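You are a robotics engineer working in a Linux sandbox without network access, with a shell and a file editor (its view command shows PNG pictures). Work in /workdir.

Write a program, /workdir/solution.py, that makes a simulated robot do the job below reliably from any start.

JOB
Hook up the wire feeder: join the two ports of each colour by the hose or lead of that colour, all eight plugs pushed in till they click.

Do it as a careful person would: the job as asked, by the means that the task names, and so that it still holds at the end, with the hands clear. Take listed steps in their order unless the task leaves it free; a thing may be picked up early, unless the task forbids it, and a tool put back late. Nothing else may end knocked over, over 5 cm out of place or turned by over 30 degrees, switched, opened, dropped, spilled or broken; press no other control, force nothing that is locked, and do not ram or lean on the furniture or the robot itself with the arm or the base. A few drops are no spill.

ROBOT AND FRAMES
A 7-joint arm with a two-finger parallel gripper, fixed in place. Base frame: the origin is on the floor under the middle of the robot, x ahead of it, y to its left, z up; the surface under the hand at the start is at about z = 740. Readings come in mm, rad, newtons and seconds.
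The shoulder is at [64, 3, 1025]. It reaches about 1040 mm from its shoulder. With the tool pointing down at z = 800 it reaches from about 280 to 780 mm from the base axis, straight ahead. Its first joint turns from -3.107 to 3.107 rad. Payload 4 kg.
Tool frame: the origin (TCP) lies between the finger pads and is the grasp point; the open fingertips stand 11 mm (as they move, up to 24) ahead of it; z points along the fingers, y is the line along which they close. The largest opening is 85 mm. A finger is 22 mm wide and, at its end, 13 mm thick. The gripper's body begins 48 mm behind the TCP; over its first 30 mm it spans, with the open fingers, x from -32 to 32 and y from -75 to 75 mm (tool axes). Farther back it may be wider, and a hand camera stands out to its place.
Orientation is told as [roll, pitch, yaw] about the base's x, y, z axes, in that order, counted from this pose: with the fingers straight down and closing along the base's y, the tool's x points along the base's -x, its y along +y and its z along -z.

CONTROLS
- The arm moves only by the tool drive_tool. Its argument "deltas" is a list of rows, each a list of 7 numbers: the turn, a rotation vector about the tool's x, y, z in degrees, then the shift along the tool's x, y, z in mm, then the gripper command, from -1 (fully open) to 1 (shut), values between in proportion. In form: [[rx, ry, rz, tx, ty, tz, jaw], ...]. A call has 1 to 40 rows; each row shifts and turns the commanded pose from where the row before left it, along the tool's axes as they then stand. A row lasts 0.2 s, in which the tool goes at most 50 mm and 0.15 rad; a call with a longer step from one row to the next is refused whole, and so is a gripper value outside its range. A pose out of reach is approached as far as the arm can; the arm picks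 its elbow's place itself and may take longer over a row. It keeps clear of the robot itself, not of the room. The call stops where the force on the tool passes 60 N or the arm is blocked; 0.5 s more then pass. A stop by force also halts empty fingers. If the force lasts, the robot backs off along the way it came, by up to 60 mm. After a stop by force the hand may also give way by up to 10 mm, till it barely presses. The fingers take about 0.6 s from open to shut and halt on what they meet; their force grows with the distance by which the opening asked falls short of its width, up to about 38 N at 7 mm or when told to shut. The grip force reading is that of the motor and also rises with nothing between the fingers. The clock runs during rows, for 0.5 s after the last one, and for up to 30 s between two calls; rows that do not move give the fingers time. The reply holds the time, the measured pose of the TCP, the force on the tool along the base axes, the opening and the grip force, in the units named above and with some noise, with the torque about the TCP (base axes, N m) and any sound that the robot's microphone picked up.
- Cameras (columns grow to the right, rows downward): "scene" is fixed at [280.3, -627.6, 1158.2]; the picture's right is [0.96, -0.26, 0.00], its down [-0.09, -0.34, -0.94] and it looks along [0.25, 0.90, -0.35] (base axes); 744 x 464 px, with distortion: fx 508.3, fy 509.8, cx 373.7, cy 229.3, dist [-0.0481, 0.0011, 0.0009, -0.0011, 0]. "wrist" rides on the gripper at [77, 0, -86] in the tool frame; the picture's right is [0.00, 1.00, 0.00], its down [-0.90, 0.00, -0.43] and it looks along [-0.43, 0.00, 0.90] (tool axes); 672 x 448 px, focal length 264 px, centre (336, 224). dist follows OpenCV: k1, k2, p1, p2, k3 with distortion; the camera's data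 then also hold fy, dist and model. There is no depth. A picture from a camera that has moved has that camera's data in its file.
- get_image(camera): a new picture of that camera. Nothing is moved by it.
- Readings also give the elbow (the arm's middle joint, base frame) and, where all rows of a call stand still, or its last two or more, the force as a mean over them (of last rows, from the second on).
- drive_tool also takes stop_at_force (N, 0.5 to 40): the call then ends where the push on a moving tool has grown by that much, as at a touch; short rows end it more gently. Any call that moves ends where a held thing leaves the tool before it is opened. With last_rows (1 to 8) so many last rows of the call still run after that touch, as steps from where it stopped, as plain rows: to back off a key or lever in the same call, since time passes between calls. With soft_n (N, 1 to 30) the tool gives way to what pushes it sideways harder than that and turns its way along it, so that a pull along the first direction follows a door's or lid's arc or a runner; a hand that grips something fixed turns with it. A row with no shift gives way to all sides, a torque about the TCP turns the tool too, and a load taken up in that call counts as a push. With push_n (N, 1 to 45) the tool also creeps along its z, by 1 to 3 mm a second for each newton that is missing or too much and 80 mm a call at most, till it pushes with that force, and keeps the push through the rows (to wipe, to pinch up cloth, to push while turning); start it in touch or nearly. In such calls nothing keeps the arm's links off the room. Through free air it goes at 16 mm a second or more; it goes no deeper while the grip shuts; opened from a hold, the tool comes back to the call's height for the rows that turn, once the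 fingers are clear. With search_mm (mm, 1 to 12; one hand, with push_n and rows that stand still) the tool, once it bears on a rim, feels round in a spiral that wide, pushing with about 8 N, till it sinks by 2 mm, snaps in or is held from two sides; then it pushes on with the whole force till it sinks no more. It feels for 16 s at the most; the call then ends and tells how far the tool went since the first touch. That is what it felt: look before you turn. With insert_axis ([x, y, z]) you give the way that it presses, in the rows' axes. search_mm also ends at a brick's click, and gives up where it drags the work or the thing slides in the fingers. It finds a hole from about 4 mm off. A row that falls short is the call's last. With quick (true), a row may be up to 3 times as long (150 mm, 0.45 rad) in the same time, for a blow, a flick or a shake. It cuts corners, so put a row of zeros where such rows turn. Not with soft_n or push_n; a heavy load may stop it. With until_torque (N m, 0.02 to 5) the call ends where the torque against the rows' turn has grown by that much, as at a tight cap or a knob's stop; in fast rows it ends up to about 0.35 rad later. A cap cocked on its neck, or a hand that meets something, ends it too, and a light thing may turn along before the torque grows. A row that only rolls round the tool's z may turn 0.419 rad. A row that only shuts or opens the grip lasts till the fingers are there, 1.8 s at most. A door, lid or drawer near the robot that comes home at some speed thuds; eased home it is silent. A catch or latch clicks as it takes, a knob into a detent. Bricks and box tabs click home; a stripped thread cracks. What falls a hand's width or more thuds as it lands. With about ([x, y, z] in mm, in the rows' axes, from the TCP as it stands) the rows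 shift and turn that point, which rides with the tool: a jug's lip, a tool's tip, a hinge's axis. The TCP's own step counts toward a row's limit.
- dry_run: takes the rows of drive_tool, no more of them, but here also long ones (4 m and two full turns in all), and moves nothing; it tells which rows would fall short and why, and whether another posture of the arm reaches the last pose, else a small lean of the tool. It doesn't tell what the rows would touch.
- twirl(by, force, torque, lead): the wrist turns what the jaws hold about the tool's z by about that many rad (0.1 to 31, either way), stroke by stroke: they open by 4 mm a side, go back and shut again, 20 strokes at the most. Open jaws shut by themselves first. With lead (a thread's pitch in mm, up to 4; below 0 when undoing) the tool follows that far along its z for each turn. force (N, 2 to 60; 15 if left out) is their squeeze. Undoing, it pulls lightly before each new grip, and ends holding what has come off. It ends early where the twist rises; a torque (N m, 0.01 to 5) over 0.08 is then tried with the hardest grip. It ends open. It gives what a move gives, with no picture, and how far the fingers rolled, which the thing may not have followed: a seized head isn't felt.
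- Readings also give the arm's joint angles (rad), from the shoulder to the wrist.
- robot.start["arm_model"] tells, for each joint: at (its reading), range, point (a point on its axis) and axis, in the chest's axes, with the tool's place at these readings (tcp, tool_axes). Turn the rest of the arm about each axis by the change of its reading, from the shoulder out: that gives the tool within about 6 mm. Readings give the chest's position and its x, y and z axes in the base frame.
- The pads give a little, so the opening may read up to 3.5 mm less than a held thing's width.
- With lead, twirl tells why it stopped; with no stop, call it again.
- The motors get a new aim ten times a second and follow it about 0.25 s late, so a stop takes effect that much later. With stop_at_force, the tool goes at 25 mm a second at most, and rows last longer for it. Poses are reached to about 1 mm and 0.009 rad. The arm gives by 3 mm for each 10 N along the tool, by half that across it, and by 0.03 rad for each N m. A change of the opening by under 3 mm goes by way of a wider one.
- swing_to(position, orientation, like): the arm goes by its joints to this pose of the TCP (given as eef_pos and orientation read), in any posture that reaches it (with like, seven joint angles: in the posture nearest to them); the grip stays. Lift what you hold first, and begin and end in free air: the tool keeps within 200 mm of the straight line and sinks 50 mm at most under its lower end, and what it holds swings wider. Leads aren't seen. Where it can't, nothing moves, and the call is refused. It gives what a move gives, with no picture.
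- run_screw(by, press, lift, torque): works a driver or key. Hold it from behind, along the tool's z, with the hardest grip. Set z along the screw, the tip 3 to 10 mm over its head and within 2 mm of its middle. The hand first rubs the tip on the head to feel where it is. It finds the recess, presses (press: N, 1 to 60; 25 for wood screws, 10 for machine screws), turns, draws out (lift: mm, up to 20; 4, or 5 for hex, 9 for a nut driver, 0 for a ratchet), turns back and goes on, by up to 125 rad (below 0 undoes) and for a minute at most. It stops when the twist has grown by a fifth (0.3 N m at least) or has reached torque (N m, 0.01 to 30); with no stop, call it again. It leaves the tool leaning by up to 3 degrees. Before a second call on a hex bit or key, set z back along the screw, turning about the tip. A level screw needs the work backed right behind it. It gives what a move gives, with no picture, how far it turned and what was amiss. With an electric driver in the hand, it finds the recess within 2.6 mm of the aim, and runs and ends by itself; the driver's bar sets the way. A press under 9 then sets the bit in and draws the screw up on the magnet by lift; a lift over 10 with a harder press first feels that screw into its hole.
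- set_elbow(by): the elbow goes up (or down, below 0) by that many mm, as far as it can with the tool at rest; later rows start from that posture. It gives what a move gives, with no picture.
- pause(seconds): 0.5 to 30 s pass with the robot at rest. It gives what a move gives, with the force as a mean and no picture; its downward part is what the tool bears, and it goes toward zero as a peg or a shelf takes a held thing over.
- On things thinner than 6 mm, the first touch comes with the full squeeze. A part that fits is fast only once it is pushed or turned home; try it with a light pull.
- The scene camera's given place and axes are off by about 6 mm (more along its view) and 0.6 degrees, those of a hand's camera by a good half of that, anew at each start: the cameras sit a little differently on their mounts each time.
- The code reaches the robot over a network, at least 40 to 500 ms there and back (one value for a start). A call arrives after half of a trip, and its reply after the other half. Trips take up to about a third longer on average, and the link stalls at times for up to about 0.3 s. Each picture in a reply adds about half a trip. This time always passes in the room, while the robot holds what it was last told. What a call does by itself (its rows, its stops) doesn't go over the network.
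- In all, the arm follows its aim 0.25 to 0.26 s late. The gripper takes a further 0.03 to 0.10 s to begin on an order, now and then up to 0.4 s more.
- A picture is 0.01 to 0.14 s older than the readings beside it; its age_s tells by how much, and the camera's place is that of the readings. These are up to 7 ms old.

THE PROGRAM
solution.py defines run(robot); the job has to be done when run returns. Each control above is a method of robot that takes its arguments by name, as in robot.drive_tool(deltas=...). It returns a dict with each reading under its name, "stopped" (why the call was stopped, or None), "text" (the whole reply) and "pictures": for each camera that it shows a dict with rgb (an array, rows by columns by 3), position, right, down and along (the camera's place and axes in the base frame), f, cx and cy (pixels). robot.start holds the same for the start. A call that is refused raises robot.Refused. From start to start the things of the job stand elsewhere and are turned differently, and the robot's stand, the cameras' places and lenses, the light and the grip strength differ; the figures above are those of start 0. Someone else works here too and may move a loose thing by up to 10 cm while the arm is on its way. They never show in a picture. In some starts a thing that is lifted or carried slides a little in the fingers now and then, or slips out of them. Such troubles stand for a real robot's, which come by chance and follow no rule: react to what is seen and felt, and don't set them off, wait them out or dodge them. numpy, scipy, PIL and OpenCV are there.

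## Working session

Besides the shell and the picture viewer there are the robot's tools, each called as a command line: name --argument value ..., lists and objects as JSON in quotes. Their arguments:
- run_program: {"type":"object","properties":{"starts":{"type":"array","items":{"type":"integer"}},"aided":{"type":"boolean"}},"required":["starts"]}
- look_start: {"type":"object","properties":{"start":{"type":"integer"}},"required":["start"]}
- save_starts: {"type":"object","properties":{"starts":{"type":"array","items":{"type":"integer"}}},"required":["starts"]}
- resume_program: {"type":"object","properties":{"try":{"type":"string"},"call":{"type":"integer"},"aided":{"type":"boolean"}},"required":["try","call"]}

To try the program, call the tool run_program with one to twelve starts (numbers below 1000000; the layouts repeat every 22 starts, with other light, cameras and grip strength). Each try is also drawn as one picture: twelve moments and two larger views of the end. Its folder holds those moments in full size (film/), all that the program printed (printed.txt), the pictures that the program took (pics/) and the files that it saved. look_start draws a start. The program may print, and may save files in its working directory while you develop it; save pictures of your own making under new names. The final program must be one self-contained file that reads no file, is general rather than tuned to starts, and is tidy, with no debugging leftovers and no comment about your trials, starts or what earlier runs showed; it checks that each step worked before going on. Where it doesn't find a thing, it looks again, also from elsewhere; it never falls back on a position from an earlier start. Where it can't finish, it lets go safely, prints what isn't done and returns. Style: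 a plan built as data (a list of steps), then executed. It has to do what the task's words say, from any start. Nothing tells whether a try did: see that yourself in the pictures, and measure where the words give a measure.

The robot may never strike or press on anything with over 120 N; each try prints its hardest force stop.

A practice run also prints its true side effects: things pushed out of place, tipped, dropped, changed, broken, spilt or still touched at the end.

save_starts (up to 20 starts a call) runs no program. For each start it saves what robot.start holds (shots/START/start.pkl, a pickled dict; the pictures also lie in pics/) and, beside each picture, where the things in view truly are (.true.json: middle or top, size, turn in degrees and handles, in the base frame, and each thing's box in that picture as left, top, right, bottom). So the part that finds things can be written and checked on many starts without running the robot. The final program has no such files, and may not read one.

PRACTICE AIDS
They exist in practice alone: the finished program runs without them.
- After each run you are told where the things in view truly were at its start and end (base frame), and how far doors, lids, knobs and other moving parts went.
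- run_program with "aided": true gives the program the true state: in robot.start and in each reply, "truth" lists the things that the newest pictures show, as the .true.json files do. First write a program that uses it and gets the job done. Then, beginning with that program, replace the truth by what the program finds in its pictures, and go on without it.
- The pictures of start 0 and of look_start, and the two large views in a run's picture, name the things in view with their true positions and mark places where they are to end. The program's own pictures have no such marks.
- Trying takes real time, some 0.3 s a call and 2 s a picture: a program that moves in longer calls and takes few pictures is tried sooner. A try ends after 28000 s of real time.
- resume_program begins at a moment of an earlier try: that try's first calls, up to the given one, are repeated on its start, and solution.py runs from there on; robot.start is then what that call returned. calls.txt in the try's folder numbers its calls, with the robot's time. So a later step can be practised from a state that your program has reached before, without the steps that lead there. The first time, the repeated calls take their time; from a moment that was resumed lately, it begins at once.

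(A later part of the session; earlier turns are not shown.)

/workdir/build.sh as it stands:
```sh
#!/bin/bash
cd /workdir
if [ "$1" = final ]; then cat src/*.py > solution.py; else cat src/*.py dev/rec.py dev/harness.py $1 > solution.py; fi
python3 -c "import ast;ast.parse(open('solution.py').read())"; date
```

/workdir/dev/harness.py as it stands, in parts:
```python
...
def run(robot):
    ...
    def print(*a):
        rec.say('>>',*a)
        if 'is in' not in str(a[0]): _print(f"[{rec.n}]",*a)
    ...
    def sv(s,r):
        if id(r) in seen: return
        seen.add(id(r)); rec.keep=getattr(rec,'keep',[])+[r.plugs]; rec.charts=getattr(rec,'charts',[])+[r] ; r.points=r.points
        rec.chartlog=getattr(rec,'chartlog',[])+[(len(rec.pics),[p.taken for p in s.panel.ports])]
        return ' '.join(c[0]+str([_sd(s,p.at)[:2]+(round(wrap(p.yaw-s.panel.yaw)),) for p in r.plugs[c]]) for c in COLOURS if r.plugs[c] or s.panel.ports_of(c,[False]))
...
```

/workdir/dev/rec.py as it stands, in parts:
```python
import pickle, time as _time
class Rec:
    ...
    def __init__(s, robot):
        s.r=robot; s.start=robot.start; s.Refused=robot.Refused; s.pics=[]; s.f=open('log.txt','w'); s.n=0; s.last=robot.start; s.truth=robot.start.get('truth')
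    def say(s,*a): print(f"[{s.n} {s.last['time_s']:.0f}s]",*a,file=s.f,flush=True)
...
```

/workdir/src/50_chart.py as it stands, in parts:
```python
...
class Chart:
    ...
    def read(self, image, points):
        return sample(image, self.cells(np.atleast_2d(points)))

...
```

run_program --starts '[5,21]' --aided true

```text
start 5: the program crashed; ended at 16 s after 1 calls; force stops 0; side effects: none; picture: runs/014_start5/film.png
truly, at the start (base frame, mm): red water hose middle [579.0, 393.0, 744.0]; red hose plug middle [597.0, 554.0, 749.0], turned -4.0 degrees; red hose plug middle [571.0, 230.0, 749.0], turned 176.0 degrees; blue water hose middle [424.0, 337.0, 744.0]; blue hose plug middle [478.0, 522.0, 749.0], turned -11.0 degrees; blue hose plug middle [402.0, 145.0, 749.0], turned 169.0 degrees; green gas hose middle [600.0, -13.0, 744.0]; green hose plug middle [583.0, 149.0, 749.0], turned 8.0 degrees; green hose plug middle [626.0, -173.0, 749.0], turned -172.0 degrees; yellow control lead middle [449.0, 35.0, 744.0]; yellow plug middle [514.0, 217.0, 749.0], turned -15.0 degrees; yellow plug middle [416.0, -155.0, 749.0], turned 165.0 degrees
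truly, at the end (base frame, mm): red water hose middle [579.0, 393.0, 744.0]; red hose plug middle [597.0, 554.0, 749.0], turned -4.0 degrees; red hose plug middle [571.0, 230.0, 749.0], turned 176.0 degrees; blue water hose middle [424.0, 337.0, 744.0]; blue hose plug middle [478.0, 522.0, 749.0], turned -11.0 degrees; blue hose plug middle [402.0, 145.0, 749.0], turned 169.0 degrees; green gas hose middle [600.0, -13.0, 744.0]; green hose plug middle [583.0, 149.0, 749.0], turned 8.0 degrees; yellow control lead middle [449.0, 35.0, 744.0]; yellow plug middle [514.0, 217.0, 749.0], turned -15.0 degrees; yellow plug middle [416.0, -155.0, 749.0], turned 165.0 degrees
File "solution.py", line 1128, in execute
    step.action(job, *step.arguments)
    ~~~~~~~~~~~^^^^^^^^^^^^^^^^^^^^^^
  File "solution.py", line 696, in turn_wrist_over
    self.arm.swing(*STRAIGHT_WRIST)
    ~~~~~~~~~~~~~~^^^^^^^^^^^^^^^^^
  File "solution.py", line 209, in swing
    self.note(self.robot.swing_to(position=pose.at.tolist(), orientation=orientation.tolist(), like=like))
              ~~~~~~~~~~~~~~~~~~~^^^^^^^^^^^^^^^^^^^^^^^^^^^^^^^^^^^^^^^^^^^^^^^^^^^^^^^^^^^^^^^^^^^^^^^^
  File "solution.py", line 1161, in call
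    print(f"   {s.n} {r['time_s']:.1f} {name[:5]} {len(k.get('deltas',[]))} {extra} p{r['eef_pos']} o{np.round(np.degrees(r['orientation']),1).tolist()} F{r['force']} w{r['opening']} q7={r['joint angles'][6]} {more[:150]}",file=s.f,flush=True)
    ~~~~~^^^^^^^^^^^^^^^^^^^^^^^^^^^^^^^^^^^^^^^^^^^^^^^^^^^^^^^^^^^^^^^^^^^^^^^^^^^^^^^^^^^^^^^^^^^^^^^^^^^^^^^^^^^^^^^^^^^^^^^^^^^^^^^^^^^^^^^^^^^^^^^^^^^^^^^^^^^^^^^^^^^^^^^^^^^^^^^^^^^^^^^^^^^^^^^^^^^^^^^^^^^^^^^^^^^^^^^^^^^^^^^^^^^^^^^^^^
TypeError: print() got an unexpected keyword argument 'file'

During handling of the above exception, another exception occurred:

Traceback (most recent call last):
  File "solution.py", line 1224, in run
    import traceback; rec.say(traceback.format_exc()); _print('EXC',repr(e))
                      ~~~~~~~^^^^^^^^^^^^^^^^^^^^^^^^
  File "solution.py", line 1152, in say
    def say(s,*a): print(f"[{s.n} {s.last['time_s']:.0f}s]",*a,file=s.f,flush=True)
                   ~~~~~^^^^^^^^^^^^^^^^^^^^^^^^^^^^^^^^^^^^^^^^^^^^^^^^^^^^^^^^^^^
TypeError: print() got an unexpected keyword argument 'file'

During handling of the above exception, another exception occurred:

Traceback (most recent call last):
  File "solution.py", line 1227, in run
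    rec.save(mount=j.mount,yaw=P and P.yaw,ports=P and [(p.colour,p.at) for p in P.ports],fits=fits,charts=getattr(rec,'chartlog',[]))
    ~~~~~~~~^^^^^^^^^^^^^^^^^^^^^^^^^^^^^^^^^^^^^^^^^^^^^^^^^^^^^^^^^^^^^^^^^^^^^^^^^^^^^^^^^^^^^^^^^^^^^^^^^^^^^^^^^^^^^^^^^^^^^^^^^^
  File "solution.py", line 1169, in save
    pickle.dump(dict(pics=s.pics,**more),open('log.pkl','wb'))
    ~~~~~~~~~~~^^^^^^^^^^^^^^^^^^^^^^^^^^^^^^^^^^^^^^^^^^^^^^^
AttributeError: Can't get local object 'Rec.__getattr__.<locals>.call'

start 21: the program crashed; ended at 5 s after 1 calls; force stops 0; side effects: none; picture: runs/014_start21/film.png
truly, at the start (base frame, mm): red water hose middle [358.0, 461.0, 744.0]; red hose plug middle [278.0, 602.0, 749.0], turned 31.0 degrees; red hose plug middle [446.0, 324.0, 749.0], turned -149.0 degrees; blue water hose middle [273.0, 317.0, 744.0]; blue hose plug middle [146.0, 462.0, 749.0], turned 46.0 degrees; blue hose plug middle [423.0, 195.0, 749.0], turned -134.0 degrees; green gas hose middle [633.0, 147.0, 744.0]; green hose plug middle [506.0, 249.0, 749.0], turned 53.0 degrees; green hose plug middle [765.0, 52.0, 749.0], turned -127.0 degrees; yellow control lead middle [566.0, 2.0, 744.0]; yellow plug middle [411.0, 118.0, 749.0], turned 58.0 degrees; yellow plug middle [737.0, -86.0, 749.0], turned -122.0 degrees
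truly, at the end (base frame, mm): red water hose middle [358.0, 461.0, 744.0]; red hose plug middle [278.0, 602.0, 749.0], turned 31.0 degrees; red hose plug middle [446.0, 324.0, 749.0], turned -149.0 degrees; blue water hose middle [273.0, 317.0, 744.0]; blue hose plug middle [146.0, 462.0, 749.0], turned 46.0 degrees; blue hose plug middle [423.0, 195.0, 749.0], turned -134.0 degrees; green gas hose middle [633.0, 147.0, 744.0]; green hose plug middle [506.0, 249.0, 749.0], turned 53.0 degrees; green hose plug middle [765.0, 52.0, 749.0], turned -127.0 degrees; yellow control lead middle [566.0, 2.0, 744.0]; yellow plug middle [411.0, 118.0, 749.0], turned 58.0 degrees; yellow plug middle [737.0, -86.0, 749.0], turned -122.0 degrees
File "solution.py", line 1128, in execute
    step.action(job, *step.arguments)
    ~~~~~~~~~~~^^^^^^^^^^^^^^^^^^^^^^
  File "solution.py", line 696, in turn_wrist_over
    self.arm.swing(*STRAIGHT_WRIST)
    ~~~~~~~~~~~~~~^^^^^^^^^^^^^^^^^
  File "solution.py", line 209, in swing
    self.note(self.robot.swing_to(position=pose.at.tolist(), orientation=orientation.tolist(), like=like))
              ~~~~~~~~~~~~~~~~~~~^^^^^^^^^^^^^^^^^^^^^^^^^^^^^^^^^^^^^^^^^^^^^^^^^^^^^^^^^^^^^^^^^^^^^^^^
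  File "solution.py", line 1161, in call
    print(f"   {s.n} {r['time_s']:.1f} {name[:5]} {len(k.get('deltas',[]))} {extra} p{r['eef_pos']} o{np.round(np.degrees(r['orientation']),1).tolist()} F{r['force']} w{r['opening']} q7={r['joint angles'][6]} {more[:150]}",file=s.f,flush=True)
    ~~~~~^^^^^^^^^^^^^^^^^^^^^^^^^^^^^^^^^^^^^^^^^^^^^^^^^^^^^^^^^^^^^^^^^^^^^^^^^^^^^^^^^^^^^^^^^^^^^^^^^^^^^^^^^^^^^^^^^^^^^^^^^^^^^^^^^^^^^^^^^^^^^^^^^^^^^^^^^^^^^^^^^^^^^^^^^^^^^^^^^^^^^^^^^^^^^^^^^^^^^^^^^^^^^^^^^^^^^^^^^^^^^^^^^^^^^^^^^^
TypeError: print() got an unexpected keyword argument 'file'

During handling of the above exception, another exception occurred:

Traceback (most recent call last):
  File "solution.py", line 1224, in run
    import traceback; rec.say(traceback.format_exc()); _print('EXC',repr(e))
                      ~~~~~~~^^^^^^^^^^^^^^^^^^^^^^^^
  File "solution.py", line 1152, in say
    def say(s,*a): print(f"[{s.n} {s.last['time_s']:.0f}s]",*a,file=s.f,flush=True)
                   ~~~~~^^^^^^^^^^^^^^^^^^^^^^^^^^^^^^^^^^^^^^^^^^^^^^^^^^^^^^^^^^^
TypeError: print() got an unexpected keyword argument 'file'

During handling of the above exception, another exception occurred:

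Traceback (most recent call last):
  File "solution.py", line 1227, in run
    rec.save(mount=j.mount,yaw=P and P.yaw,ports=P and [(p.colour,p.at) for p in P.ports],fits=fits,charts=getattr(rec,'chartlog',[]))
    ~~~~~~~~^^^^^^^^^^^^^^^^^^^^^^^^^^^^^^^^^^^^^^^^^^^^^^^^^^^^^^^^^^^^^^^^^^^^^^^^^^^^^^^^^^^^^^^^^^^^^^^^^^^^^^^^^^^^^^^^^^^^^^^^^^
  File "solution.py", line 1169, in save
    pickle.dump(dict(pics=s.pics,**more),open('log.pkl','wb'))
    ~~~~~~~~~~~^^^^^^^^^^^^^^^^^^^^^^^^^^^^^^^^^^^^^^^^^^^^^^^
AttributeError: Can't get local object 'Rec.__getattr__.<locals>.call'
```

```bash
cd /workdir; for s in 5 21; do grep -v '^   [0-9]' runs/014_start$s/log.txt | cut -c1-190; done
```

```text
(no output)
```

```bash
cd /workdir && wc -l src/*.py && python3 - <<'E'
s=open('dev/rec.py').read()
s=s.replace('import pickle, time as _time','import pickle, builtins').replace('print(','builtins.print(').replace("s.pics=[];","s.pics=[]; s.keep=[]; s.chartlog=[];")
open('dev/rec.py','w').write(s)
s=open('dev/harness.py').read()
s=s.replace("seen.add(id(r)); rec.keep=getattr(rec,'keep',[])+[r.plugs]; rec.charts=getattr(rec,'charts',[])+[r] ; r.points=r.points","seen.add(id(r)); rec.keep.append(r)")
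s=s.replace("rec.say(traceback.format_exc())","rec.say(traceback.format_exc().replace('~','').replace('^',''))")
open('dev/harness.py','w').write(s)
E
./build.sh
```

```text
   65 src/00_head.py
  152 src/10_arm.py
   73 src/20_view.py
  143 src/30_panel.py
   71 src/40_plug.py
  125 src/50_chart.py
  479 src/60_job.py
   38 src/70_plan.py
 1146 total
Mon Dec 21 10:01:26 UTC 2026
```

run_program --starts '[5,21]' --aided true

```text
start 5: the program ran to its end; ended at 891 s after 416 calls; force stops 0; side effects: none; picture: runs/015_start5/film.png
truly, at the start (base frame, mm): red water hose middle [579.0, 393.0, 744.0]; red hose plug middle [597.0, 554.0, 749.0], turned -4.0 degrees; red hose plug middle [571.0, 230.0, 749.0], turned 176.0 degrees; blue water hose middle [424.0, 337.0, 744.0]; blue hose plug middle [478.0, 522.0, 749.0], turned -11.0 degrees; blue hose plug middle [402.0, 145.0, 749.0], turned 169.0 degrees; green gas hose middle [600.0, -13.0, 744.0]; green hose plug middle [583.0, 149.0, 749.0], turned 8.0 degrees; green hose plug middle [626.0, -173.0, 749.0], turned -172.0 degrees; yellow control lead middle [449.0, 35.0, 744.0]; yellow plug middle [514.0, 217.0, 749.0], turned -15.0 degrees; yellow plug middle [416.0, -155.0, 749.0], turned 165.0 degrees
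truly, at the end (base frame, mm): red water hose middle [547.0, 327.0, 772.0]; red hose plug middle [637.0, 365.0, 780.0], turned -91.0 degrees; red hose plug middle [637.0, 287.0, 780.0], turned -90.0 degrees; blue water hose middle [540.0, 328.0, 768.0]; blue hose plug middle [637.0, 425.0, 780.0], turned -90.0 degrees; blue hose plug middle [637.0, 230.0, 780.0], turned -92.0 degrees; green gas hose middle [547.0, 78.0, 767.0]; green hose plug middle [637.0, 113.0, 780.0], turned -90.0 degrees; green hose plug middle [637.0, 40.0, 780.0], turned -89.0 degrees; yellow control lead middle [541.0, 66.0, 769.0]; yellow plug middle [637.0, 170.0, 780.0], turned -88.0 degrees; yellow plug middle [637.0, -40.0, 780.0], turned -90.0 degrees
[28] green lead: rake
[77] green lead: shift
[156] red lead: shift
[176] red lead: shift
[263] yellow lead: shift
[271] connect: the fingers missed the yellow hose
[283] yellow lead: shift
[369] blue lead: shift
[416] All eight plugs are in.

start 21: the program ran to its end; ended at 1152 s after 683 calls; force stops 0; side effects: hu yellow lead a on the floor; hu yellow lead b on the floor; picture: runs/015_start21/film.png
truly, at the start (base frame, mm): red water hose middle [358.0, 461.0, 744.0]; red hose plug middle [278.0, 602.0, 749.0], turned 31.0 degrees; red hose plug middle [446.0, 324.0, 749.0], turned -149.0 degrees; blue water hose middle [273.0, 317.0, 744.0]; blue hose plug middle [146.0, 462.0, 749.0], turned 46.0 degrees; blue hose plug middle [423.0, 195.0, 749.0], turned -134.0 degrees; green gas hose middle [633.0, 147.0, 744.0]; green hose plug middle [506.0, 249.0, 749.0], turned 53.0 degrees; green hose plug middle [765.0, 52.0, 749.0], turned -127.0 degrees; yellow control lead middle [566.0, 2.0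, 744.0]; yellow plug middle [411.0, 118.0, 749.0], turned 58.0 degrees; yellow plug middle [737.0, -86.0, 749.0], turned -122.0 degrees
truly, at the end (base frame, mm): red water hose middle [123.0, 619.0, 754.0]; red hose plug middle [43.0, 757.0, 731.0], turned -121.0 degrees; red hose plug middle [210.0, 482.0, 749.0], turned 32.0 degrees; blue water hose middle [302.0, 310.0, 755.0]; blue hose plug middle [362.0, 469.0, 780.0], turned -45.0 degrees; blue hose plug middle [363.0, 138.0, 749.0], turned -158.0 degrees; green gas hose middle [550.0, 109.0, 756.0]; green hose plug middle [583.0, 248.0, 780.0], turned -45.0 degrees; green hose plug middle [617.0, -30.0, 749.0], turned -142.0 degrees
nect: the arm stopped on its way: it fell short
[368] blue lead: shift
[369] connect: the arm stopped on its way: it fell short
[379] yellow lead: shift
[400] connect: there is no place to take hold of the yellow lead
[408] connect: there is no place to take hold of the yellow lead
[416] connect: there is no place to take hold of the yellow lead
[424] connect: there is no place to take hold of the yellow lead
[432] connect: there is no place to take hold of the yellow lead
[440] connect: there is no place to take hold of the yellow lead
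[448] connect: there is no place to take hold of the yellow lead
[456] connect: there is no place to take hold of the yellow lead
[464] red lead: shift
[465] connect: the arm stopped on its way: it fell short
[473] red lead: shift
[474] connect: the arm stopped on its way: it fell short
[482] red lead: shift
[483] connect: the arm stopped on its way: it fell short
[491] red lead: shift
[492] connect: the arm stopped on its way: it fell short
[500] red lead: shift
[501] connect: the arm stopped on its way: it fell short
[509] red lead: shift
[510] connect: the arm stopped on its way: it fell short
[518] red lead: shift
[519] connect: the arm stopped on its way: it fell short
[527] red lead: shift
[528] connect: the arm stopped on its way: it fell short
[539] connect: the arm stopped on its way: it fell short
[552] connect: the arm stopped on its way: it fell short
[562] green lead: shift
[563] connect: the arm stopped on its way: it fell short
[573] green lead: shift
[574] connect: the arm stopped on its way: it fell short
[584] blue lead: shift
[585] connect: the arm stopped on its way: it fell short
[593] blue lead: shift
[594] connect: the arm stopped on its way: it fell short
[604] blue lead: shift
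[605] connect: the arm stopped on its way: it fell short
[615] blue lead: shift
[616] connect: the arm stopped on its way: it fell short
[626] connect: there is no place to take hold of the yellow lead
[634] connect: there is no place to take hold of the yellow lead
[642] connect: there is no place to take hold of the yellow lead
[650] connect: there is no place to take hold of the yellow lead
[658] connect: there is no place to take hold of the yellow lead
[666] connect: there is no place to take hold of the yellow lead
[674] connect: there is no place to take hold of the yellow lead
[682] connect: there is no place to take hold of the yellow lead
[683] Not done: no plug in these ports: yellow, green, yellow, blue, red, red.
```

```bash
cd /workdir; for s in 5 21; do grep -v '^   [0-9]' runs/015_start$s/log.txt | cut -c1-190; done
```

```text
[28 72s] survey -> r[(38, 79, -90), (353, 54, 84)] g[(-367, 26, -78), (-59, 69, 96)] b[(318, 175, 78), (-47, 247, -102)] y[(10, 139, 72), (-348, 233, -102)]
[28 72s] >> green lead: rake
[28 72s] rake ((-59, 69, 749.5), (-59, 47, 766.8))
[35 88s] come_down -> -0.7
[48 109s] survey -> r[(39, 80, -90), (353, 55, 84)] g[(-395, 24, -72), (-94, 112, 108)] b[(318, 175, 78), (-46, 247, -102)] y[(10, 140, 72), (-348, 233, -102)]
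[48 109s] plug_in ('green', (-94, 112, 749.5), '->', (-86, 0, 780.5))
[50 115s] fit 1 (-90, 112, 744.7) 0.9 1.0 err [ 2.  -2.1 -4.3  0.   0.9]
[52 118s] fit 2 (-93, 113, 749.3) -1.9 0.92 err [-0.6 -0.2  0.3 -0.4 -1.9]
[56 126s] come_down -> 0.2
[58 129s] take -> (array([ 0.2,  0. , 17. ]), -12.0)
[61 142s] fit 1 (-84, 54, 780.3) -0.2 0.81 err [ 0.8  1.5 -0.7 -0.5 -0.2]
[61 142s] check_grip -> (array([-0.2,  0. , 17.9]), np.float64(-12.1))
[65 153s] push_home -> (True, (-86, 19, 779.7))
[69 159s] >> green lead: plug 1 is in
[77 171s] survey -> r[(39, 80, -90), (353, 55, 84)] g[(-278, 232, -120)] b[(318, 175, 78), (-46, 247, -102)] y[(11, 139, 72), (-342, 272, -114)]
[77 171s] >> green lead: shift
[77 171s] shift ('green', (-230, 206, 765.2), -114, '->', (-263, 162, 765.2), -90)
[82 184s] come_down -> 0.4
[97 213s] survey -> r[(39, 80, -90), (351, 56, 84)] g[(-302, 179, -102)] b[(317, 175, 78), (-47, 247, -102)] y[(-339, 271, -114), (11, 139, 72)]
[97 213s] plug_in ('green', (-302, 179, 749.5), '->', (-159, 0, 780.5))
[99 219s] fit 1 (-307, 179, 745.7) -0.3 1.0 err [ 1.8  1.7 -3.3  0.4 -0.3]
[101 221s] fit 2 (-306, 179, 747.7) -1.2 0.97 err [ 0.6  0.8 -1.3  0.6 -1.2]
[106 231s] come_down -> 0.2
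[108 235s] take -> (array([ 1.1,  0. , 16.8]), -12.3)
[111 248s] fit 1 (-158, 54, 780.2) 0.2 0.88 err [ 1.4  1.1 -0.8 -0.4  0.2]
[111 248s] check_grip -> (array([ 0.7,  0. , 18.1]), np.float64(-12.1))
[115 258s] push_home -> (True, (-159, 19, 779.6))
[119 265s] >> green lead: plug 2 is in
[127 277s] survey -> r[(39, 80, -90), (352, 55, 84)] b[(318, 175, 78), (-48, 248, -102)] y[(-339, 271, -114), (11, 139, 72)]
[127 277s] plug_in ('red', (39, 80, 749.5), '->', (88, 0, 780.5))
[129 282s] fit 1 (32, 77, 741.9) 5.6 0.91 err [ 3.3  4.  -7.1 -2.8  5.6]
[131 285s] fit 2 (37, 80, 748.7) -1.3 0.86 err [-1.1  0.7 -0.3 -0.2 -1.3]
[135 294s] come_down -> 0.3
[137 297s] take -> (array([-0.9,  0. , 17. ]), -12.1)
[140 309s] fit 1 (90, 53, 779.0) -0.3 0.72 err [-0.5  1.3  0.  -0.9 -0.3]
[140 309s] fit 1 (90, 53, 779.1) -0.3 0.72 err [-0.6  1.3  0.1 -0.8 -0.3]
[140 309s] fit 1 (90, 53, 779.1) -0.4 0.74 err [-0.6  1.3  0.1 -0.8 -0.4]
[140 309s] fit 1 (90, 53, 779.1) -0.3 0.74 err [-0.6  1.3  0.1 -0.8 -0.3]
[140 309s] fit 1 (90, 51, 780.4) -16.4 0.49 err [  1.6   1.2   1.4  -1.2 -16.4]
[140 309s] fit 1 (90, 54, 781.2) -10.5 0.51 err [ -1.4   1.6   2.2  -4.5 -10.5]
[140 309s] fit 1 (89, 45, 780.0) 36.4 0.47 err [ 7.6  0.7  1.  -6.9 36.4]
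[140 309s] check_grip -> (array([-0.8,  0. , 17.6]), np.float64(-12.6))
[144 320s] push_home -> (True, (88, 21, 780.1))
[148 327s] >> red lead: plug 1 is in
[156 339s] survey -> r[(306, 162, 84)] b[(320, 181, 78), (-47, 248, -102)] y[(-339, 271, -114), (11, 139, 72)]
[156 339s] >> red lead: shift
[156 339s] shift ('red', (251, 165, 765.2), 89, '->', (288, 122, 765.2), 90)
[162 353s] come_down -> 0.5
[176 381s] survey -> r[(301, 166, 90)] b[(322, 188, 84), (-47, 248, -102)] y[(-339, 271, -114), (10, 139, 72)]
[176 381s] >> red lead: shift
[176 381s] shift ('red', (213, 168, 765.2), 91, '->', (255, 122, 765.2), 90)
[184 398s] come_down -> 0.6
[199 427s] survey -> r[(314, 136, 84)] b[(-46, 248, -102), (321, 185, 78)] y[(-339, 271, -114), (10, 139, 72)]
[199 427s] plug_in ('red', (314, 136, 749.5), '->', (166, 0, 780.5))
[201 434s] fit 1 (314, 136, 745.6) 0.6 1.0 err [ 2.6 -1.1 -3.4 -0.3  0.6]
[203 436s] fit 2 (313, 137, 748.3) -0.8 1.0 err [ 1.1 -0.  -0.7 -0.5 -0.8]
[209 447s] come_down -> 0.2
[211 451s] take -> (array([-0.4,  0. , 17. ]), -12.3)
[214 463s] fit 1 (168, 55, 779.6) 1.1 0.81 err [ 0.5  0.9 -0.4 -0.5  1.1]
[214 463s] check_grip -> (array([-0.1,  0. , 17.6]), np.float64(-11.5))
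[220 477s] push_home -> (True, (165, 20, 780.9))
[224 484s] >> red lead: plug 2 is in
[232 495s] survey -> b[(322, 188, 84), (-47, 248, -102)] y[(-339, 271, -114), (11, 139, 72)]
[232 495s] plug_in ('yellow', (11, 139, 749.5), '->', (-28, 0, 780.5))
[234 500s] fit 1 (14, 138, 745.6) 1.1 1.0 err [ 2.5 -1.2 -3.4  0.5  1.1]
[236 502s] fit 2 (12, 140, 749.2) -1.4 0.95 err [ 0.2  0.6  0.2 -0.4 -1.4]
[241 513s] come_down -> 0.3
[243 516s] take -> (array([ 1. ,  0. , 16.6]), -12.4)
[246 527s] fit 1 (-28, 55, 779.0) -0.5 0.93 err [ 0.4  0.5 -1.  -0.4 -0.5]
[246 527s] check_grip -> (array([ 0.5,  0. , 17.5]), np.float64(-12.7))
[251 539s] push_home -> (True, (-28, 20, 780.0))
[255 545s] >> yellow lead: plug 1 is in
[263 557s] survey -> b[(323, 188, 84)] y[]
[263 557s] >> yellow lead: shift
[263 557s] shift ('yellow', (-71, 252, 765.2), -103, '->', (-177, 163, 765.2), -90)
[270 573s] come_down -> 0.7
[271 574s] >> connect: the fingers missed the yellow hose
[283 594s] survey -> b[(322, 187, 84)] y[]
[283 594s] >> yellow lead: shift
[283 594s] shift ('yellow', (-36, 227, 765.2), -5, '->', (-143, 162, 765.2), 88)
[291 611s] come_down -> 0.4
[307 650s] survey -> b[(-47, 248, -102), (323, 188, 84)] y[(-286, 140, -84)]
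[307 650s] plug_in ('yellow', (-286, 140, 749.5), '->', (-239, 0, 780.5))
[309 655s] fit 1 (-292, 139, 745.3) 1.2 0.98 err [ 1.6  1.6 -3.7 -0.1  1.2]
[311 658s] fit 2 (-290, 140, 748.0) -0.4 0.99 err [-0.1  0.5 -1.   0.4 -0.4]
[315 666s] come_down -> 0.2
[317 670s] take -> (array([ 2.4,  0. , 16.4]), -11.7)
[320 681s] fit 1 (-237, 54, 779.3) -0.0 0.98 err [ 0.2  0.6 -0.7  0.4 -0. ]
[320 681s] check_grip -> (array([ 2. ,  0. , 18.1]), np.float64(-11.5))
[324 692s] push_home -> (True, (-240, 19, 779.1))
[328 698s] >> yellow lead: plug 2 is in
[336 710s] survey -> b[(-47, 248, -102), (323, 186, 84)]
[336 710s] plug_in ('blue', (-47, 248, 749.5), '->', (30, 0, 780.5))
[338 716s] fit 1 (-49, 249, 749.2) -1.9 1.0 err [-0.7 -0.1  0.2  0.6 -1.9]
[340 718s] fit 2 (-49, 249, 748.5) -0.6 0.99 err [-0.4  0.1 -0.5  0.1 -0.6]
[346 729s] come_down -> 0.4
[348 733s] take -> (array([-0.9, -0. , 17.2]), -12.1)
[351 746s] fit 1 (32, 53, 780.1) 0.4 0.79 err [0.2 1.  0.1 0.1 0.4]
[351 746s] fit 1 (32, 53, 780.1) 0.4 0.79 err [0.2 1.  0.1 0.  0.4]
[351 746s] fit 1 (32, 54, 780.1) 0.4 0.79 err [0.1 1.  0.1 0.1 0.4]
[351 746s] fit 1 (32, 57, 781.1) 18.2 0.44 err [-3.2  1.2  1.1  0.2 18.2]
[351 746s] fit 1 (31, 50, 780.8) -15.9 0.42 err [  3.2   1.1   0.8  -0.3 -15.9]
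[351 746s] fit 1 (32, 55, 782.2) -7.5 0.47 err [-1.1  1.5  2.2 -2.8 -7.5]
[351 746s] fit 1 (32, 53, 780.0) 0.4 0.81 err [0.2 1.  0.  0.1 0.4]
[351 746s] check_grip -> (array([-1.3,  0. , 18.3]), np.float64(-11.8))
[357 760s] push_home -> (True, (30, 20, 779.8))
[361 766s] >> blue lead: plug 1 is in
[369 777s] survey -> b[]
[369 777s] >> blue lead: shift
[369 777s] shift ('blue', (28, 258, 765.2), 174, '->', (184, 163, 765.2), 90)
[378 798s] come_down -> 0.6
[394 837s] survey -> b[(305, 157, 90)]
[394 837s] plug_in ('blue', (305, 157, 749.5), '->', (226, 0, 780.5))
[396 844s] fit 1 (306, 156, 748.8) -0.1 1.0 err [ 1.   0.1 -0.2 -0.  -0.1]
[398 846s] fit 2 (305, 157, 749.8) -0.7 0.95 err [ 0.2  0.6  0.8 -0.2 -0.7]
[402 855s] come_down -> 0.3
[404 858s] take -> (array([-0.8, -0. , 17.1]), -12.1)
[407 870s] fit 1 (227, 55, 780.3) -0.3 0.77 err [-0.7  1.2  0.3 -0.1 -0.3]
[407 870s] fit 1 (227, 54, 780.3) -0.2 0.77 err [-0.7  1.2  0.3 -0.1 -0.2]
[407 870s] fit 1 (227, 55, 780.3) -0.3 0.77 err [-0.7  1.2  0.3 -0.  -0.3]
[407 870s] fit 1 (227, 58, 781.0) 15.9 0.49 err [-3.8  1.3  1.  -0.2 15.9]
[407 870s] fit 1 (227, 51, 780.2) -14.3 0.44 err [  2.9   1.3   0.2  -1.2 -14.3]
[407 870s] fit 1 (227, 54, 780.3) -0.2 0.77 err [-0.7  1.2  0.3 -0.1 -0.2]
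[407 870s] fit 1 (227, 54, 780.3) -0.2 0.77 err [-0.7  1.2  0.3 -0.1 -0.2]
[407 870s] check_grip -> (array([-0.9,  0. , 17. ]), np.float64(-12.5))
[411 881s] push_home -> (True, (226, 21, 780.9))
[415 888s] >> blue lead: plug 2 is in
[416 891s] >> All eight plugs are in.
[28 56s] survey -> r[(72, 56, -102), (381, -21, 72)] g[(-347, 25, -78), (-39, 66, 96)] b[(370, 173, 90), (-5, 166, -90)] y[(-427, 143, -78), (-64, 226, 102)]
[28 56s] >> red lead: rake
[28 56s] rake ((72, 56, 749.0), (72, 34, 766.4))
[35 70s] come_down -> -0.2
[48 89s] survey -> r[(154, 75, -114)] g[(-347, 25, -78), (-41, 67, 96)] b[(372, 172, 90), (-4, 167, -90)] y[(-63, 226, 102), (-426, 143, -78)]
[48 89s] >> red lead: rake
[48 89s] rake ((154, 75, 749.0), (154, 52, 766.4))
[54 102s] come_down -> -0.2
[67 121s] survey -> r[] g[(-347, 25, -78), (-40, 66, 96)] b[(-6, 165, -90), (369, 173, 90)] y[(-64, 226, 102), (-427, 143, -78)]
[67 121s] >> green lead: rake
[67 121s] rake ((-40, 66, 749.0), (-40, 44, 766.4))
[72 132s] come_down -> -0.1
[85 151s] survey -> r[] g[(-68, 114, 108), (-370, 25, -72)] b[(370, 173, 90), (-6, 165, -90)] y[(-64, 226, 102), (-427, 143, -78)]
[85 151s] >> red lead: shift
[85 151s] shift ('red', (399, -41, 764.8), 68, '->', (423, 17, 764.8), 68)
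[92 166s] come_down -> 1.1
[108 199s] survey -> r[(359, 115, -102)] g[(-69, 114, 108), (-370, 24, -72)] b[(370, 172, 90), (-5, 167, -90)] y[(-63, 226, 102), (-427, 143, -78)]
[108 199s] plug_in ('red', (359, 115, 749.0), '->', (88, 0, 780.0))
[109 204s] >> connect: the arm stopped on its way: it fell short
[117 215s] survey -> r[(360, 114, -102)] g[(-68, 114, 108), (-370, 24, -72)] b[(369, 173, 90), (-6, 165, -90)] y[(-426, 143, -78), (-63, 226, 102)]
[117 215s] plug_in ('red', (360, 114, 749.0), '->', (88, 0, 780.0))
[118 220s] >> connect: the arm stopped on its way: it fell short
[126 231s] survey -> r[(359, 115, -102)] g[(-370, 25, -72), (-68, 114, 108)] b[(370, 173, 90), (-6, 167, -90)] y[(-426, 143, -78), (-64, 226, 102)]
[126 231s] >> red lead: shift
[126 231s] shift ('red', (403, 104, 764.8), -104, '->', (392, 76, 764.8), -104)
[127 237s] >> connect: the arm stopped on its way: it fell short
[135 248s] survey -> r[(360, 115, -102)] g[(-370, 25, -72), (-69, 113, 108)] b[(371, 173, 90), (-5, 166, -90)] y[(-64, 226, 102), (-428, 143, -78)]
[135 248s] >> red lead: shift
[135 248s] shift ('red', (432, 95, 764.8), -111, '->', (422, 67, 764.8), -111)
[136 253s] >> connect: the arm stopped on its way: it fell short
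[144 263s] survey -> r[(359, 115, -102)] g[(-68, 114, 108), (-370, 25, -72)] b[(370, 173, 90), (-4, 166, -90)] y[(-64, 226, 102), (-427, 143, -78)]
[144 263s] >> red lead: shift
[144 263s] shift ('red', (463, 83, 764.8), -113, '->', (453, 55, 764.8), -113)
[145 269s] >> connect: the arm stopped on its way: it fell short
[153 279s] survey -> r[(360, 115, -102)] g[(-370, 25, -72), (-68, 114, 108)] b[(370, 173, 90), (-4, 166, -90)] y[(-64, 226, 102), (-427, 144, -78)]
[153 279s] >> red lead: shift
[153 279s] shift ('red', (402, 105, 764.8), -102, '->', (391, 76, 764.8), -102)
[154 285s] >> connect: the arm stopped on its way: it fell short
[162 295s] survey -> r[(360, 115, -102)] g[(-68, 114, 108), (-370, 24, -72)] b[(370, 173, 90), (-5, 164, -84)] y[(-64, 226, 102), (-426, 143, -78)]
[162 295s] >> red lead: shift
[162 295s] shift ('red', (493, 71, 764.8), -107, '->', (482, 43, 764.8), -107)
[163 300s] >> connect: the arm stopped on its way: it fell short
[171 311s] survey -> r[(360, 114, -102)] g[(-69, 114, 108), (-372, 24, -72)] b[(370, 173, 90), (-4, 165, -90)] y[(-64, 226, 102), (-426, 143, -78)]
[171 311s] >> red lead: shift
[171 311s] shift ('red', (455, 86, 764.8), 66, '->', (453, 55, 764.8), 66)
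[179 327s] come_down -> 1.1
[194 352s] survey -> r[(352, 111, -102)] g[(-68, 114, 108), (-370, 25, -72)] b[(370, 173, 90), (-5, 167, -90)] y[(-64, 226, 102), (-426, 143, -78)]
[194 352s] >> red lead: shift
[194 352s] shift ('red', (399, 104, 764.8), -97, '->', (388, 75, 764.8), -97)
[195 357s] >> connect: the arm stopped on its way: it fell short
[203 368s] survey -> r[(352, 111, -102)] g[(-68, 114, 108), (-370, 25, -72)] b[(371, 172, 90), (-5, 167, -90)] y[(-64, 226, 102), (-427, 143, -78)]
[203 368s] plug_in ('green', (-68, 114, 749.0), '->', (-85, 0, 780.0))
[205 373s] fit 1 (-66, 113, 745.6) -0.1 1.0 err [ 0.9 -0.4 -3.4 -1.  -0.1]
[207 375s] fit 2 (-68, 114, 748.5) -1.4 1.0 err [-0.6  1.  -0.5 -0.8 -1.4]
[210 381s] come_down -> 0.6
[212 384s] take -> (array([-0.9,  0. , 17.5]), -12.0)
[215 397s] fit 1 (-85, 54, 778.9) 0.3 0.63 err [-0.8 -0.2 -1.1 -0.2  0.3]
[215 397s] fit 1 (-85, 54, 778.9) 0.3 0.63 err [-0.8 -0.2 -1.1 -0.2  0.3]
[215 397s] fit 1 (-86, 54, 778.8) 0.4 0.63 err [-0.6 -0.2 -1.2 -0.2  0.4]
[215 397s] fit 1 (-85, 53, 778.3) 1.8 0.47 err [-0.  -0.2 -1.7 -0.2  1.8]
[215 397s] fit 1 (-85, 57, 785.4) -24.1 0.37 err [ -3.6  -0.1   5.4  -0.7 -24.1]
[215 397s] fit 1 (-85, 54, 779.0) 0.2 0.63 err [-0.9 -0.2 -1.  -0.3  0.2]
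[215 397s] fit 1 (-85, 54, 779.0) 0.2 0.63 err [-0.8 -0.2 -1.  -0.2  0.2]
[215 397s] check_grip -> (array([-1.1, -0. , 18.4]), np.float64(-12.0))
[219 407s] push_home -> (True, (-85, 20, 779.8))
[223 412s] >> green lead: plug 1 is in
[231 422s] survey -> r[(353, 111, -102)] g[(-299, 187, -102)] b[(369, 173, 90), (-5, 166, -90)] y[(-423, 149, -66), (-64, 226, 102)]
[231 422s] >> green lead: shift
[231 422s] shift ('green', (-258, 179, 764.8), -100, '->', (-298, 122, 764.8), -90)
[232 428s] >> connect: the arm stopped on its way: it fell short
[242 441s] survey -> r[(352, 111, -102)] g[(-299, 186, -102)] b[(370, 172, 90), (-4, 163, -84)] y[(-64, 226, 102), (-422, 149, -66)]
[242 441s] >> green lead: shift
[242 441s] shift ('green', (-222, 175, 764.8), -100, '->', (-262, 123, 764.8), -90)
[243 447s] >> connect: the arm stopped on its way: it fell short
[253 460s] survey -> r[(352, 111, -102)] g[(-299, 187, -102)] b[(370, 173, 90), (-4, 166, -90)] y[(-422, 149, -66), (-63, 227, 102)]
[253 460s] >> green lead: shift
[253 460s] shift ('green', (-188, 163, 764.8), -114, '->', (-227, 123, 764.8), -90)
[254 465s] >> connect: the arm stopped on its way: it fell short
[264 479s] survey -> r[(352, 111, -102)] g[(-300, 188, -102)] b[(371, 173, 90), (-4, 166, -90)] y[(-422, 150, -66), (-63, 226, 102)]
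[264 479s] >> green lead: shift
[264 479s] shift ('green', (-259, 179, 764.8), -101, '->', (-298, 122, 764.8), -90)
[265 484s] >> connect: the arm stopped on its way: it fell short
[275 498s] survey -> r[(352, 111, -102)] g[(-299, 187, -102)] b[(369, 173, 90), (-4, 166, -90)] y[(-422, 149, -66), (-64, 226, 102)]
[275 498s] plug_in ('blue', (-4, 166, 749.0), '->', (30, 0, 780.0))
[277 503s] fit 1 (-4, 165, 748.6) -2.2 0.98 err [ 0.3 -0.4 -0.4  1.  -2.2]
[278 505s] >> connect: the arm stopped on its way: it fell short
[288 519s] survey -> r[(354, 111, -102)] g[(-299, 186, -102)] b[(370, 173, 90), (-5, 166, -90)] y[(-422, 150, -66), (-64, 227, 102)]
[288 519s] plug_in ('blue', (-5, 166, 749.0), '->', (30, 0, 780.0))
[290 524s] fit 1 (-4, 165, 748.7) -2.4 1.0 err [-0.  -0.1 -0.3  1.1 -2.4]
[291 526s] >> connect: the arm stopped on its way: it fell short
[301 539s] survey -> r[(353, 111, -102)] g[(-300, 184, -96)] b[(371, 172, 90), (-5, 167, -90)] y[(-422, 149, -66), (-63, 226, 102)]
[301 539s] plug_in ('blue', (371, 172, 749.0), '->', (226, 0, 780.0))
[303 544s] fit 1 (369, 172, 748.1) -0.8 1.0 err [-0.7  0.2 -0.9 -0.3 -0.8]
[305 547s] fit 2 (368, 173, 749.7) -1.7 1.0 err [-1.6  1.   0.7 -0.4 -1.7]
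[309 554s] come_down -> 0.6
[311 557s] take -> (array([ 0.2, -0. , 17.3]), -12.1)
[314 569s] fit 1 (226, 53, 779.9) -0.2 0.67 err [-1.4  0.1 -0.1  0.6 -0.2]
[314 569s] fit 1 (226, 53, 779.7) -0.0 0.7 err [-1.2  0.1 -0.3  0.6 -0. ]
[314 569s] fit 1 (226, 53, 779.7) -0.1 0.7 err [-1.2  0.1 -0.3  0.6 -0.1]
[314 569s] fit 1 (226, 57, 780.9) 20.3 0.4 err [-5.4  0.4  0.9  3.8 20.3]
[314 569s] fit 1 (226, 60, 788.8) -25.1 0.53 err [ -7.7   0.3   8.8   0.1 -25.1]
[314 569s] fit 1 (226, 53, 779.9) -0.2 0.67 err [-1.4  0.1 -0.1  0.6 -0.2]
[314 569s] fit 1 (226, 53, 779.7) -0.1 0.7 err [-1.2  0.1 -0.3  0.6 -0.1]
[314 569s] check_grip -> (array([-0.3, -0. , 17.6]), np.float64(-12.4))
[319 580s] push_home -> (True, (227, 21, 780.0))
[323 585s] >> blue lead: plug 1 is in
[331 595s] survey -> r[(354, 111, -102)] g[(-301, 185, -96)] b[(-12, 232, -102)] y[(-423, 151, -72), (-64, 246, 108)]
[331 595s] plug_in ('blue', (-12, 232, 749.0), '->', (30, 0, 780.0))
[333 600s] fit 1 (-11, 232, 749.0) -2.6 0.98 err [ 0.1 -0.6  0.   1.1 -2.6]
[334 602s] >> connect: the arm stopped on its way: it fell short
[344 616s] survey -> r[(352, 111, -102)] g[(-299, 185, -96)] b[(-12, 232, -102)] y[(-423, 151, -72), (-64, 246, 108)]
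[344 616s] plug_in ('blue', (-12, 232, 749.0), '->', (30, 0, 780.0))
[346 622s] fit 1 (-12, 232, 748.5) -1.8 1.0 err [ 0.4 -0.7 -0.5  0.9 -1.8]
[347 623s] >> connect: the arm stopped on its way: it fell short
[357 637s] survey -> r[(354, 110, -96)] g[(-299, 186, -102)] b[(-12, 232, -102)] y[(-422, 148, -66), (-64, 246, 108)]
[357 637s] >> blue lead: shift
[357 637s] shift ('blue', (33, 223, 764.8), -101, '->', (-19, 162, 764.8), -90)
[358 642s] >> connect: the arm stopped on its way: it fell short
[368 656s] survey -> r[(352, 111, -102)] g[(-301, 185, -96)] b[(-12, 232, -102)] y[(-64, 245, 108), (-423, 149, -72)]
[368 656s] >> blue lead: shift
[368 656s] shift ('blue', (67, 220, 764.8), -91, '->', (15, 162, 764.8), -90)
[369 662s] >> connect: the arm stopped on its way: it fell short
[379 675s] survey -> r[(352, 111, -102)] g[(-299, 186, -102)] b[(-13, 232, -102)] y[(-421, 148, -66), (-63, 246, 108)]
[379 675s] >> yellow lead: shift
[379 675s] shift ('yellow', (-115, 233, 764.8), 100, '->', (-87, 162, 764.8), 100)
[385 688s] come_down -> 1.0
[400 715s] survey -> r[(353, 111, -102)] g[(-299, 184, -96)] b[(-3, 246, -114)] y[]
[400 715s] >> connect: there is no place to take hold of the yellow lead
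[408 725s] survey -> r[(353, 111, -102)] g[(-299, 184, -96)] b[(-5, 246, -114)] y[]
[408 725s] >> connect: there is no place to take hold of the yellow lead
[416 735s] survey -> r[(352, 111, -96)] g[(-299, 188, -102)] b[(-3, 245, -114)] y[]
[416 735s] >> connect: there is no place to take hold of the yellow lead
[424 745s] survey -> r[(353, 111, -102)] g[(-298, 187, -102)] b[(-5, 246, -114)] y[]
[424 745s] >> connect: there is no place to take hold of the yellow lead
[432 754s] survey -> r[(354, 111, -102)] g[(-298, 187, -102)] b[(-5, 247, -114)] y[]
[432 754s] >> connect: there is no place to take hold of the yellow lead
[440 764s] survey -> r[(352, 111, -102)] g[(-299, 186, -102)] b[(-3, 246, -114)] y[]
[440 764s] >> connect: there is no place to take hold of the yellow lead
[448 774s] survey -> r[(352, 110, -96)] g[(-298, 186, -102)] b[(-3, 246, -114)] y[]
[448 774s] >> connect: there is no place to take hold of the yellow lead
[456 784s] survey -> r[(353, 111, -102)] g[(-298, 187, -102)] b[(-3, 246, -114)] y[]
[456 784s] >> connect: there is no place to take hold of the yellow lead
[464 794s] survey -> r[(353, 111, -102)] g[(-299, 186, -102)] b[(-3, 245, -114)] y[]
[464 794s] >> red lead: shift
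[464 794s] shift ('red', (495, 76, 764.8), -101, '->', (497, 106, 764.8), -101)
[465 797s] >> connect: the arm stopped on its way: it fell short
[473 807s] survey -> r[(351, 111, -102)] g[(-299, 188, -102)] b[(-3, 246, -114)] y[]
[473 807s] >> red lead: shift
[473 807s] shift ('red', (435, 94, 764.8), -107, '->', (437, 125, 764.8), -107)
[474 812s] >> connect: the arm stopped on its way: it fell short
[482 823s] survey -> r[(352, 111, -102)] g[(-297, 186, -102)] b[(-5, 247, -114)] y[]
[482 823s] >> red lead: shift
[482 823s] shift ('red', (399, 103, 764.8), -100, '->', (401, 133, 764.8), -100)
[483 828s] >> connect: the arm stopped on its way: it fell short
[491 839s] survey -> r[(352, 112, -102)] g[(-299, 186, -102)] b[(-4, 246, -114)] y[]
[491 839s] >> red lead: shift
[491 839s] shift ('red', (432, 95, 764.8), -106, '->', (434, 126, 764.8), -106)
[492 845s] >> connect: the arm stopped on its way: it fell short
[500 855s] survey -> r[(353, 111, -102)] g[(-299, 186, -102)] b[(-3, 246, -114)] y[]
[500 855s] >> red lead: shift
[500 855s] shift ('red', (494, 76, 764.8), -101, '->', (496, 106, 764.8), -101)
[501 861s] >> connect: the arm stopped on its way: it fell short
[509 871s] survey -> r[(352, 111, -102)] g[(-298, 187, -102)] b[(-3, 245, -114)] y[]
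[509 871s] >> red lead: shift
[509 871s] shift ('red', (431, 95, 764.8), -107, '->', (433, 126, 764.8), -107)
[510 877s] >> connect: the arm stopped on its way: it fell short
[518 887s] survey -> r[(353, 111, -102)] g[(-298, 187, -102)] b[(-2, 246, -114)] y[]
[518 887s] >> red lead: shift
[518 887s] shift ('red', (399, 103, 764.8), -98, '->', (401, 133, 764.8), -98)
[519 893s] >> connect: the arm stopped on its way: it fell short
[527 904s] survey -> r[(353, 111, -96)] g[(-300, 185, -96)] b[(-4, 246, -114)] y[]
[527 904s] >> red lead: shift
[527 904s] shift ('red', (493, 76, 764.8), -101, '->', (492, 107, 764.8), -101)
[528 909s] >> connect: the arm stopped on its way: it fell short
[536 919s] survey -> r[(353, 112, -102)] g[(-299, 185, -96)] b[(-3, 246, -114)] y[]
[536 919s] plug_in ('green', (-299, 185, 749.0), '->', (-159, 0, 780.0))
[538 925s] fit 1 (-302, 185, 745.9) -1.0 1.0 err [ 1.6  0.5 -3.1  0.2 -1. ]
[539 927s] >> connect: the arm stopped on its way: it fell short
[549 941s] survey -> r[(352, 111, -102)] g[(-300, 185, -96)] b[(-3, 245, -114)] y[]
[549 941s] plug_in ('green', (-300, 185, 749.0), '->', (-159, 0, 780.0))
[551 947s] fit 1 (-302, 185, 746.0) -0.7 1.0 err [ 1.5  0.7 -3.  -0.3 -0.7]
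[552 949s] >> connect: the arm stopped on its way: it fell short
[562 963s] survey -> r[(352, 111, -102)] g[(-299, 187, -102)] b[(-3, 245, -114)] y[]
[562 963s] >> green lead: shift
[562 963s] shift ('green', (-189, 164, 764.8), -115, '->', (-205, 162, 764.8), -90)
[563 968s] >> connect: the arm stopped on its way: it fell short
[573 982s] survey -> r[(352, 111, -102)] g[(-298, 187, -102)] b[(-3, 246, -114)] y[]
[573 982s] >> green lead: shift
[573 982s] shift ('green', (-153, 155, 764.8), -104, '->', (-169, 157, 764.8), -108)
[574 987s] >> connect: the arm stopped on its way: it fell short
[584 1001s] survey -> r[(353, 111, -102)] g[(-300, 188, -102)] b[(-2, 245, -114)] y[]
[584 1001s] >> blue lead: shift
[584 1001s] shift ('blue', (116, 218, 764.8), -101, '->', (55, 162, 764.8), -90)
[585 1005s] >> connect: the arm stopped on its way: it fell short
[593 1016s] survey -> r[(352, 111, -102)] g[(-299, 185, -96)] b[(-5, 246, -114)] y[]
[593 1016s] >> blue lead: shift
[593 1016s] shift ('blue', (37, 229, 764.8), -110, '->', (-21, 162, 764.8), -90)
[594 1022s] >> connect: the arm stopped on its way: it fell short
[604 1038s] survey -> r[(354, 111, -96)] g[(-300, 185, -96)] b[(-3, 245, -114)] y[]
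[604 1038s] >> blue lead: shift
[604 1038s] shift ('blue', (70, 222, 764.8), -98, '->', (11, 162, 764.8), -90)
[605 1042s] >> connect: the arm stopped on its way: it fell short
[615 1056s] survey -> r[(352, 111, -102)] g[(-298, 188, -102)] b[(-4, 246, -114)] y[]
[615 1056s] >> blue lead: shift
[615 1056s] shift ('blue', (103, 221, 764.8), -97, '->', (43, 162, 764.8), -90)
[616 1062s] >> connect: the arm stopped on its way: it fell short
[626 1076s] survey -> r[(353, 112, -102)] g[(-299, 186, -102)] b[(-4, 246, -114)] y[]
[626 1076s] >> connect: there is no place to take hold of the yellow lead
[634 1086s] survey -> r[(352, 111, -102)] g[(-299, 184, -96)] b[(-4, 246, -114)] y[]
[634 1086s] >> connect: there is no place to take hold of the yellow lead
[642 1096s] survey -> r[(352, 111, -102)] g[(-298, 187, -102)] b[(-3, 246, -114)] y[]
[642 1096s] >> connect: there is no place to take hold of the yellow lead
[650 1106s] survey -> r[(353, 111, -102)] g[(-300, 185, -96)] b[(-3, 246, -114)] y[]
[650 1106s] >> connect: there is no place to take hold of the yellow lead
[658 1116s] survey -> r[(352, 111, -96)] g[(-299, 186, -102)] b[(-3, 245, -114)] y[]
[658 1116s] >> connect: there is no place to take hold of the yellow lead
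[666 1126s] survey -> r[(353, 111, -102)] g[(-298, 186, -102)] b[(-3, 246, -114)] y[]
[666 1126s] >> connect: there is no place to take hold of the yellow lead
[674 1136s] survey -> r[(352, 111, -102)] g[(-299, 186, -102)] b[(-2, 245, -114)] y[]
[674 1136s] >> connect: there is no place to take hold of the yellow lead
[682 1148s] survey -> r[(353, 111, -102)] g[(-298, 186, -102)] b[(-4, 246, -114)] y[]
[682 1148s] >> connect: there is no place to take hold of the yellow lead
[683 1151s] >> Not done: no plug in these ports: yellow, green, yellow, blue, red, red.
```

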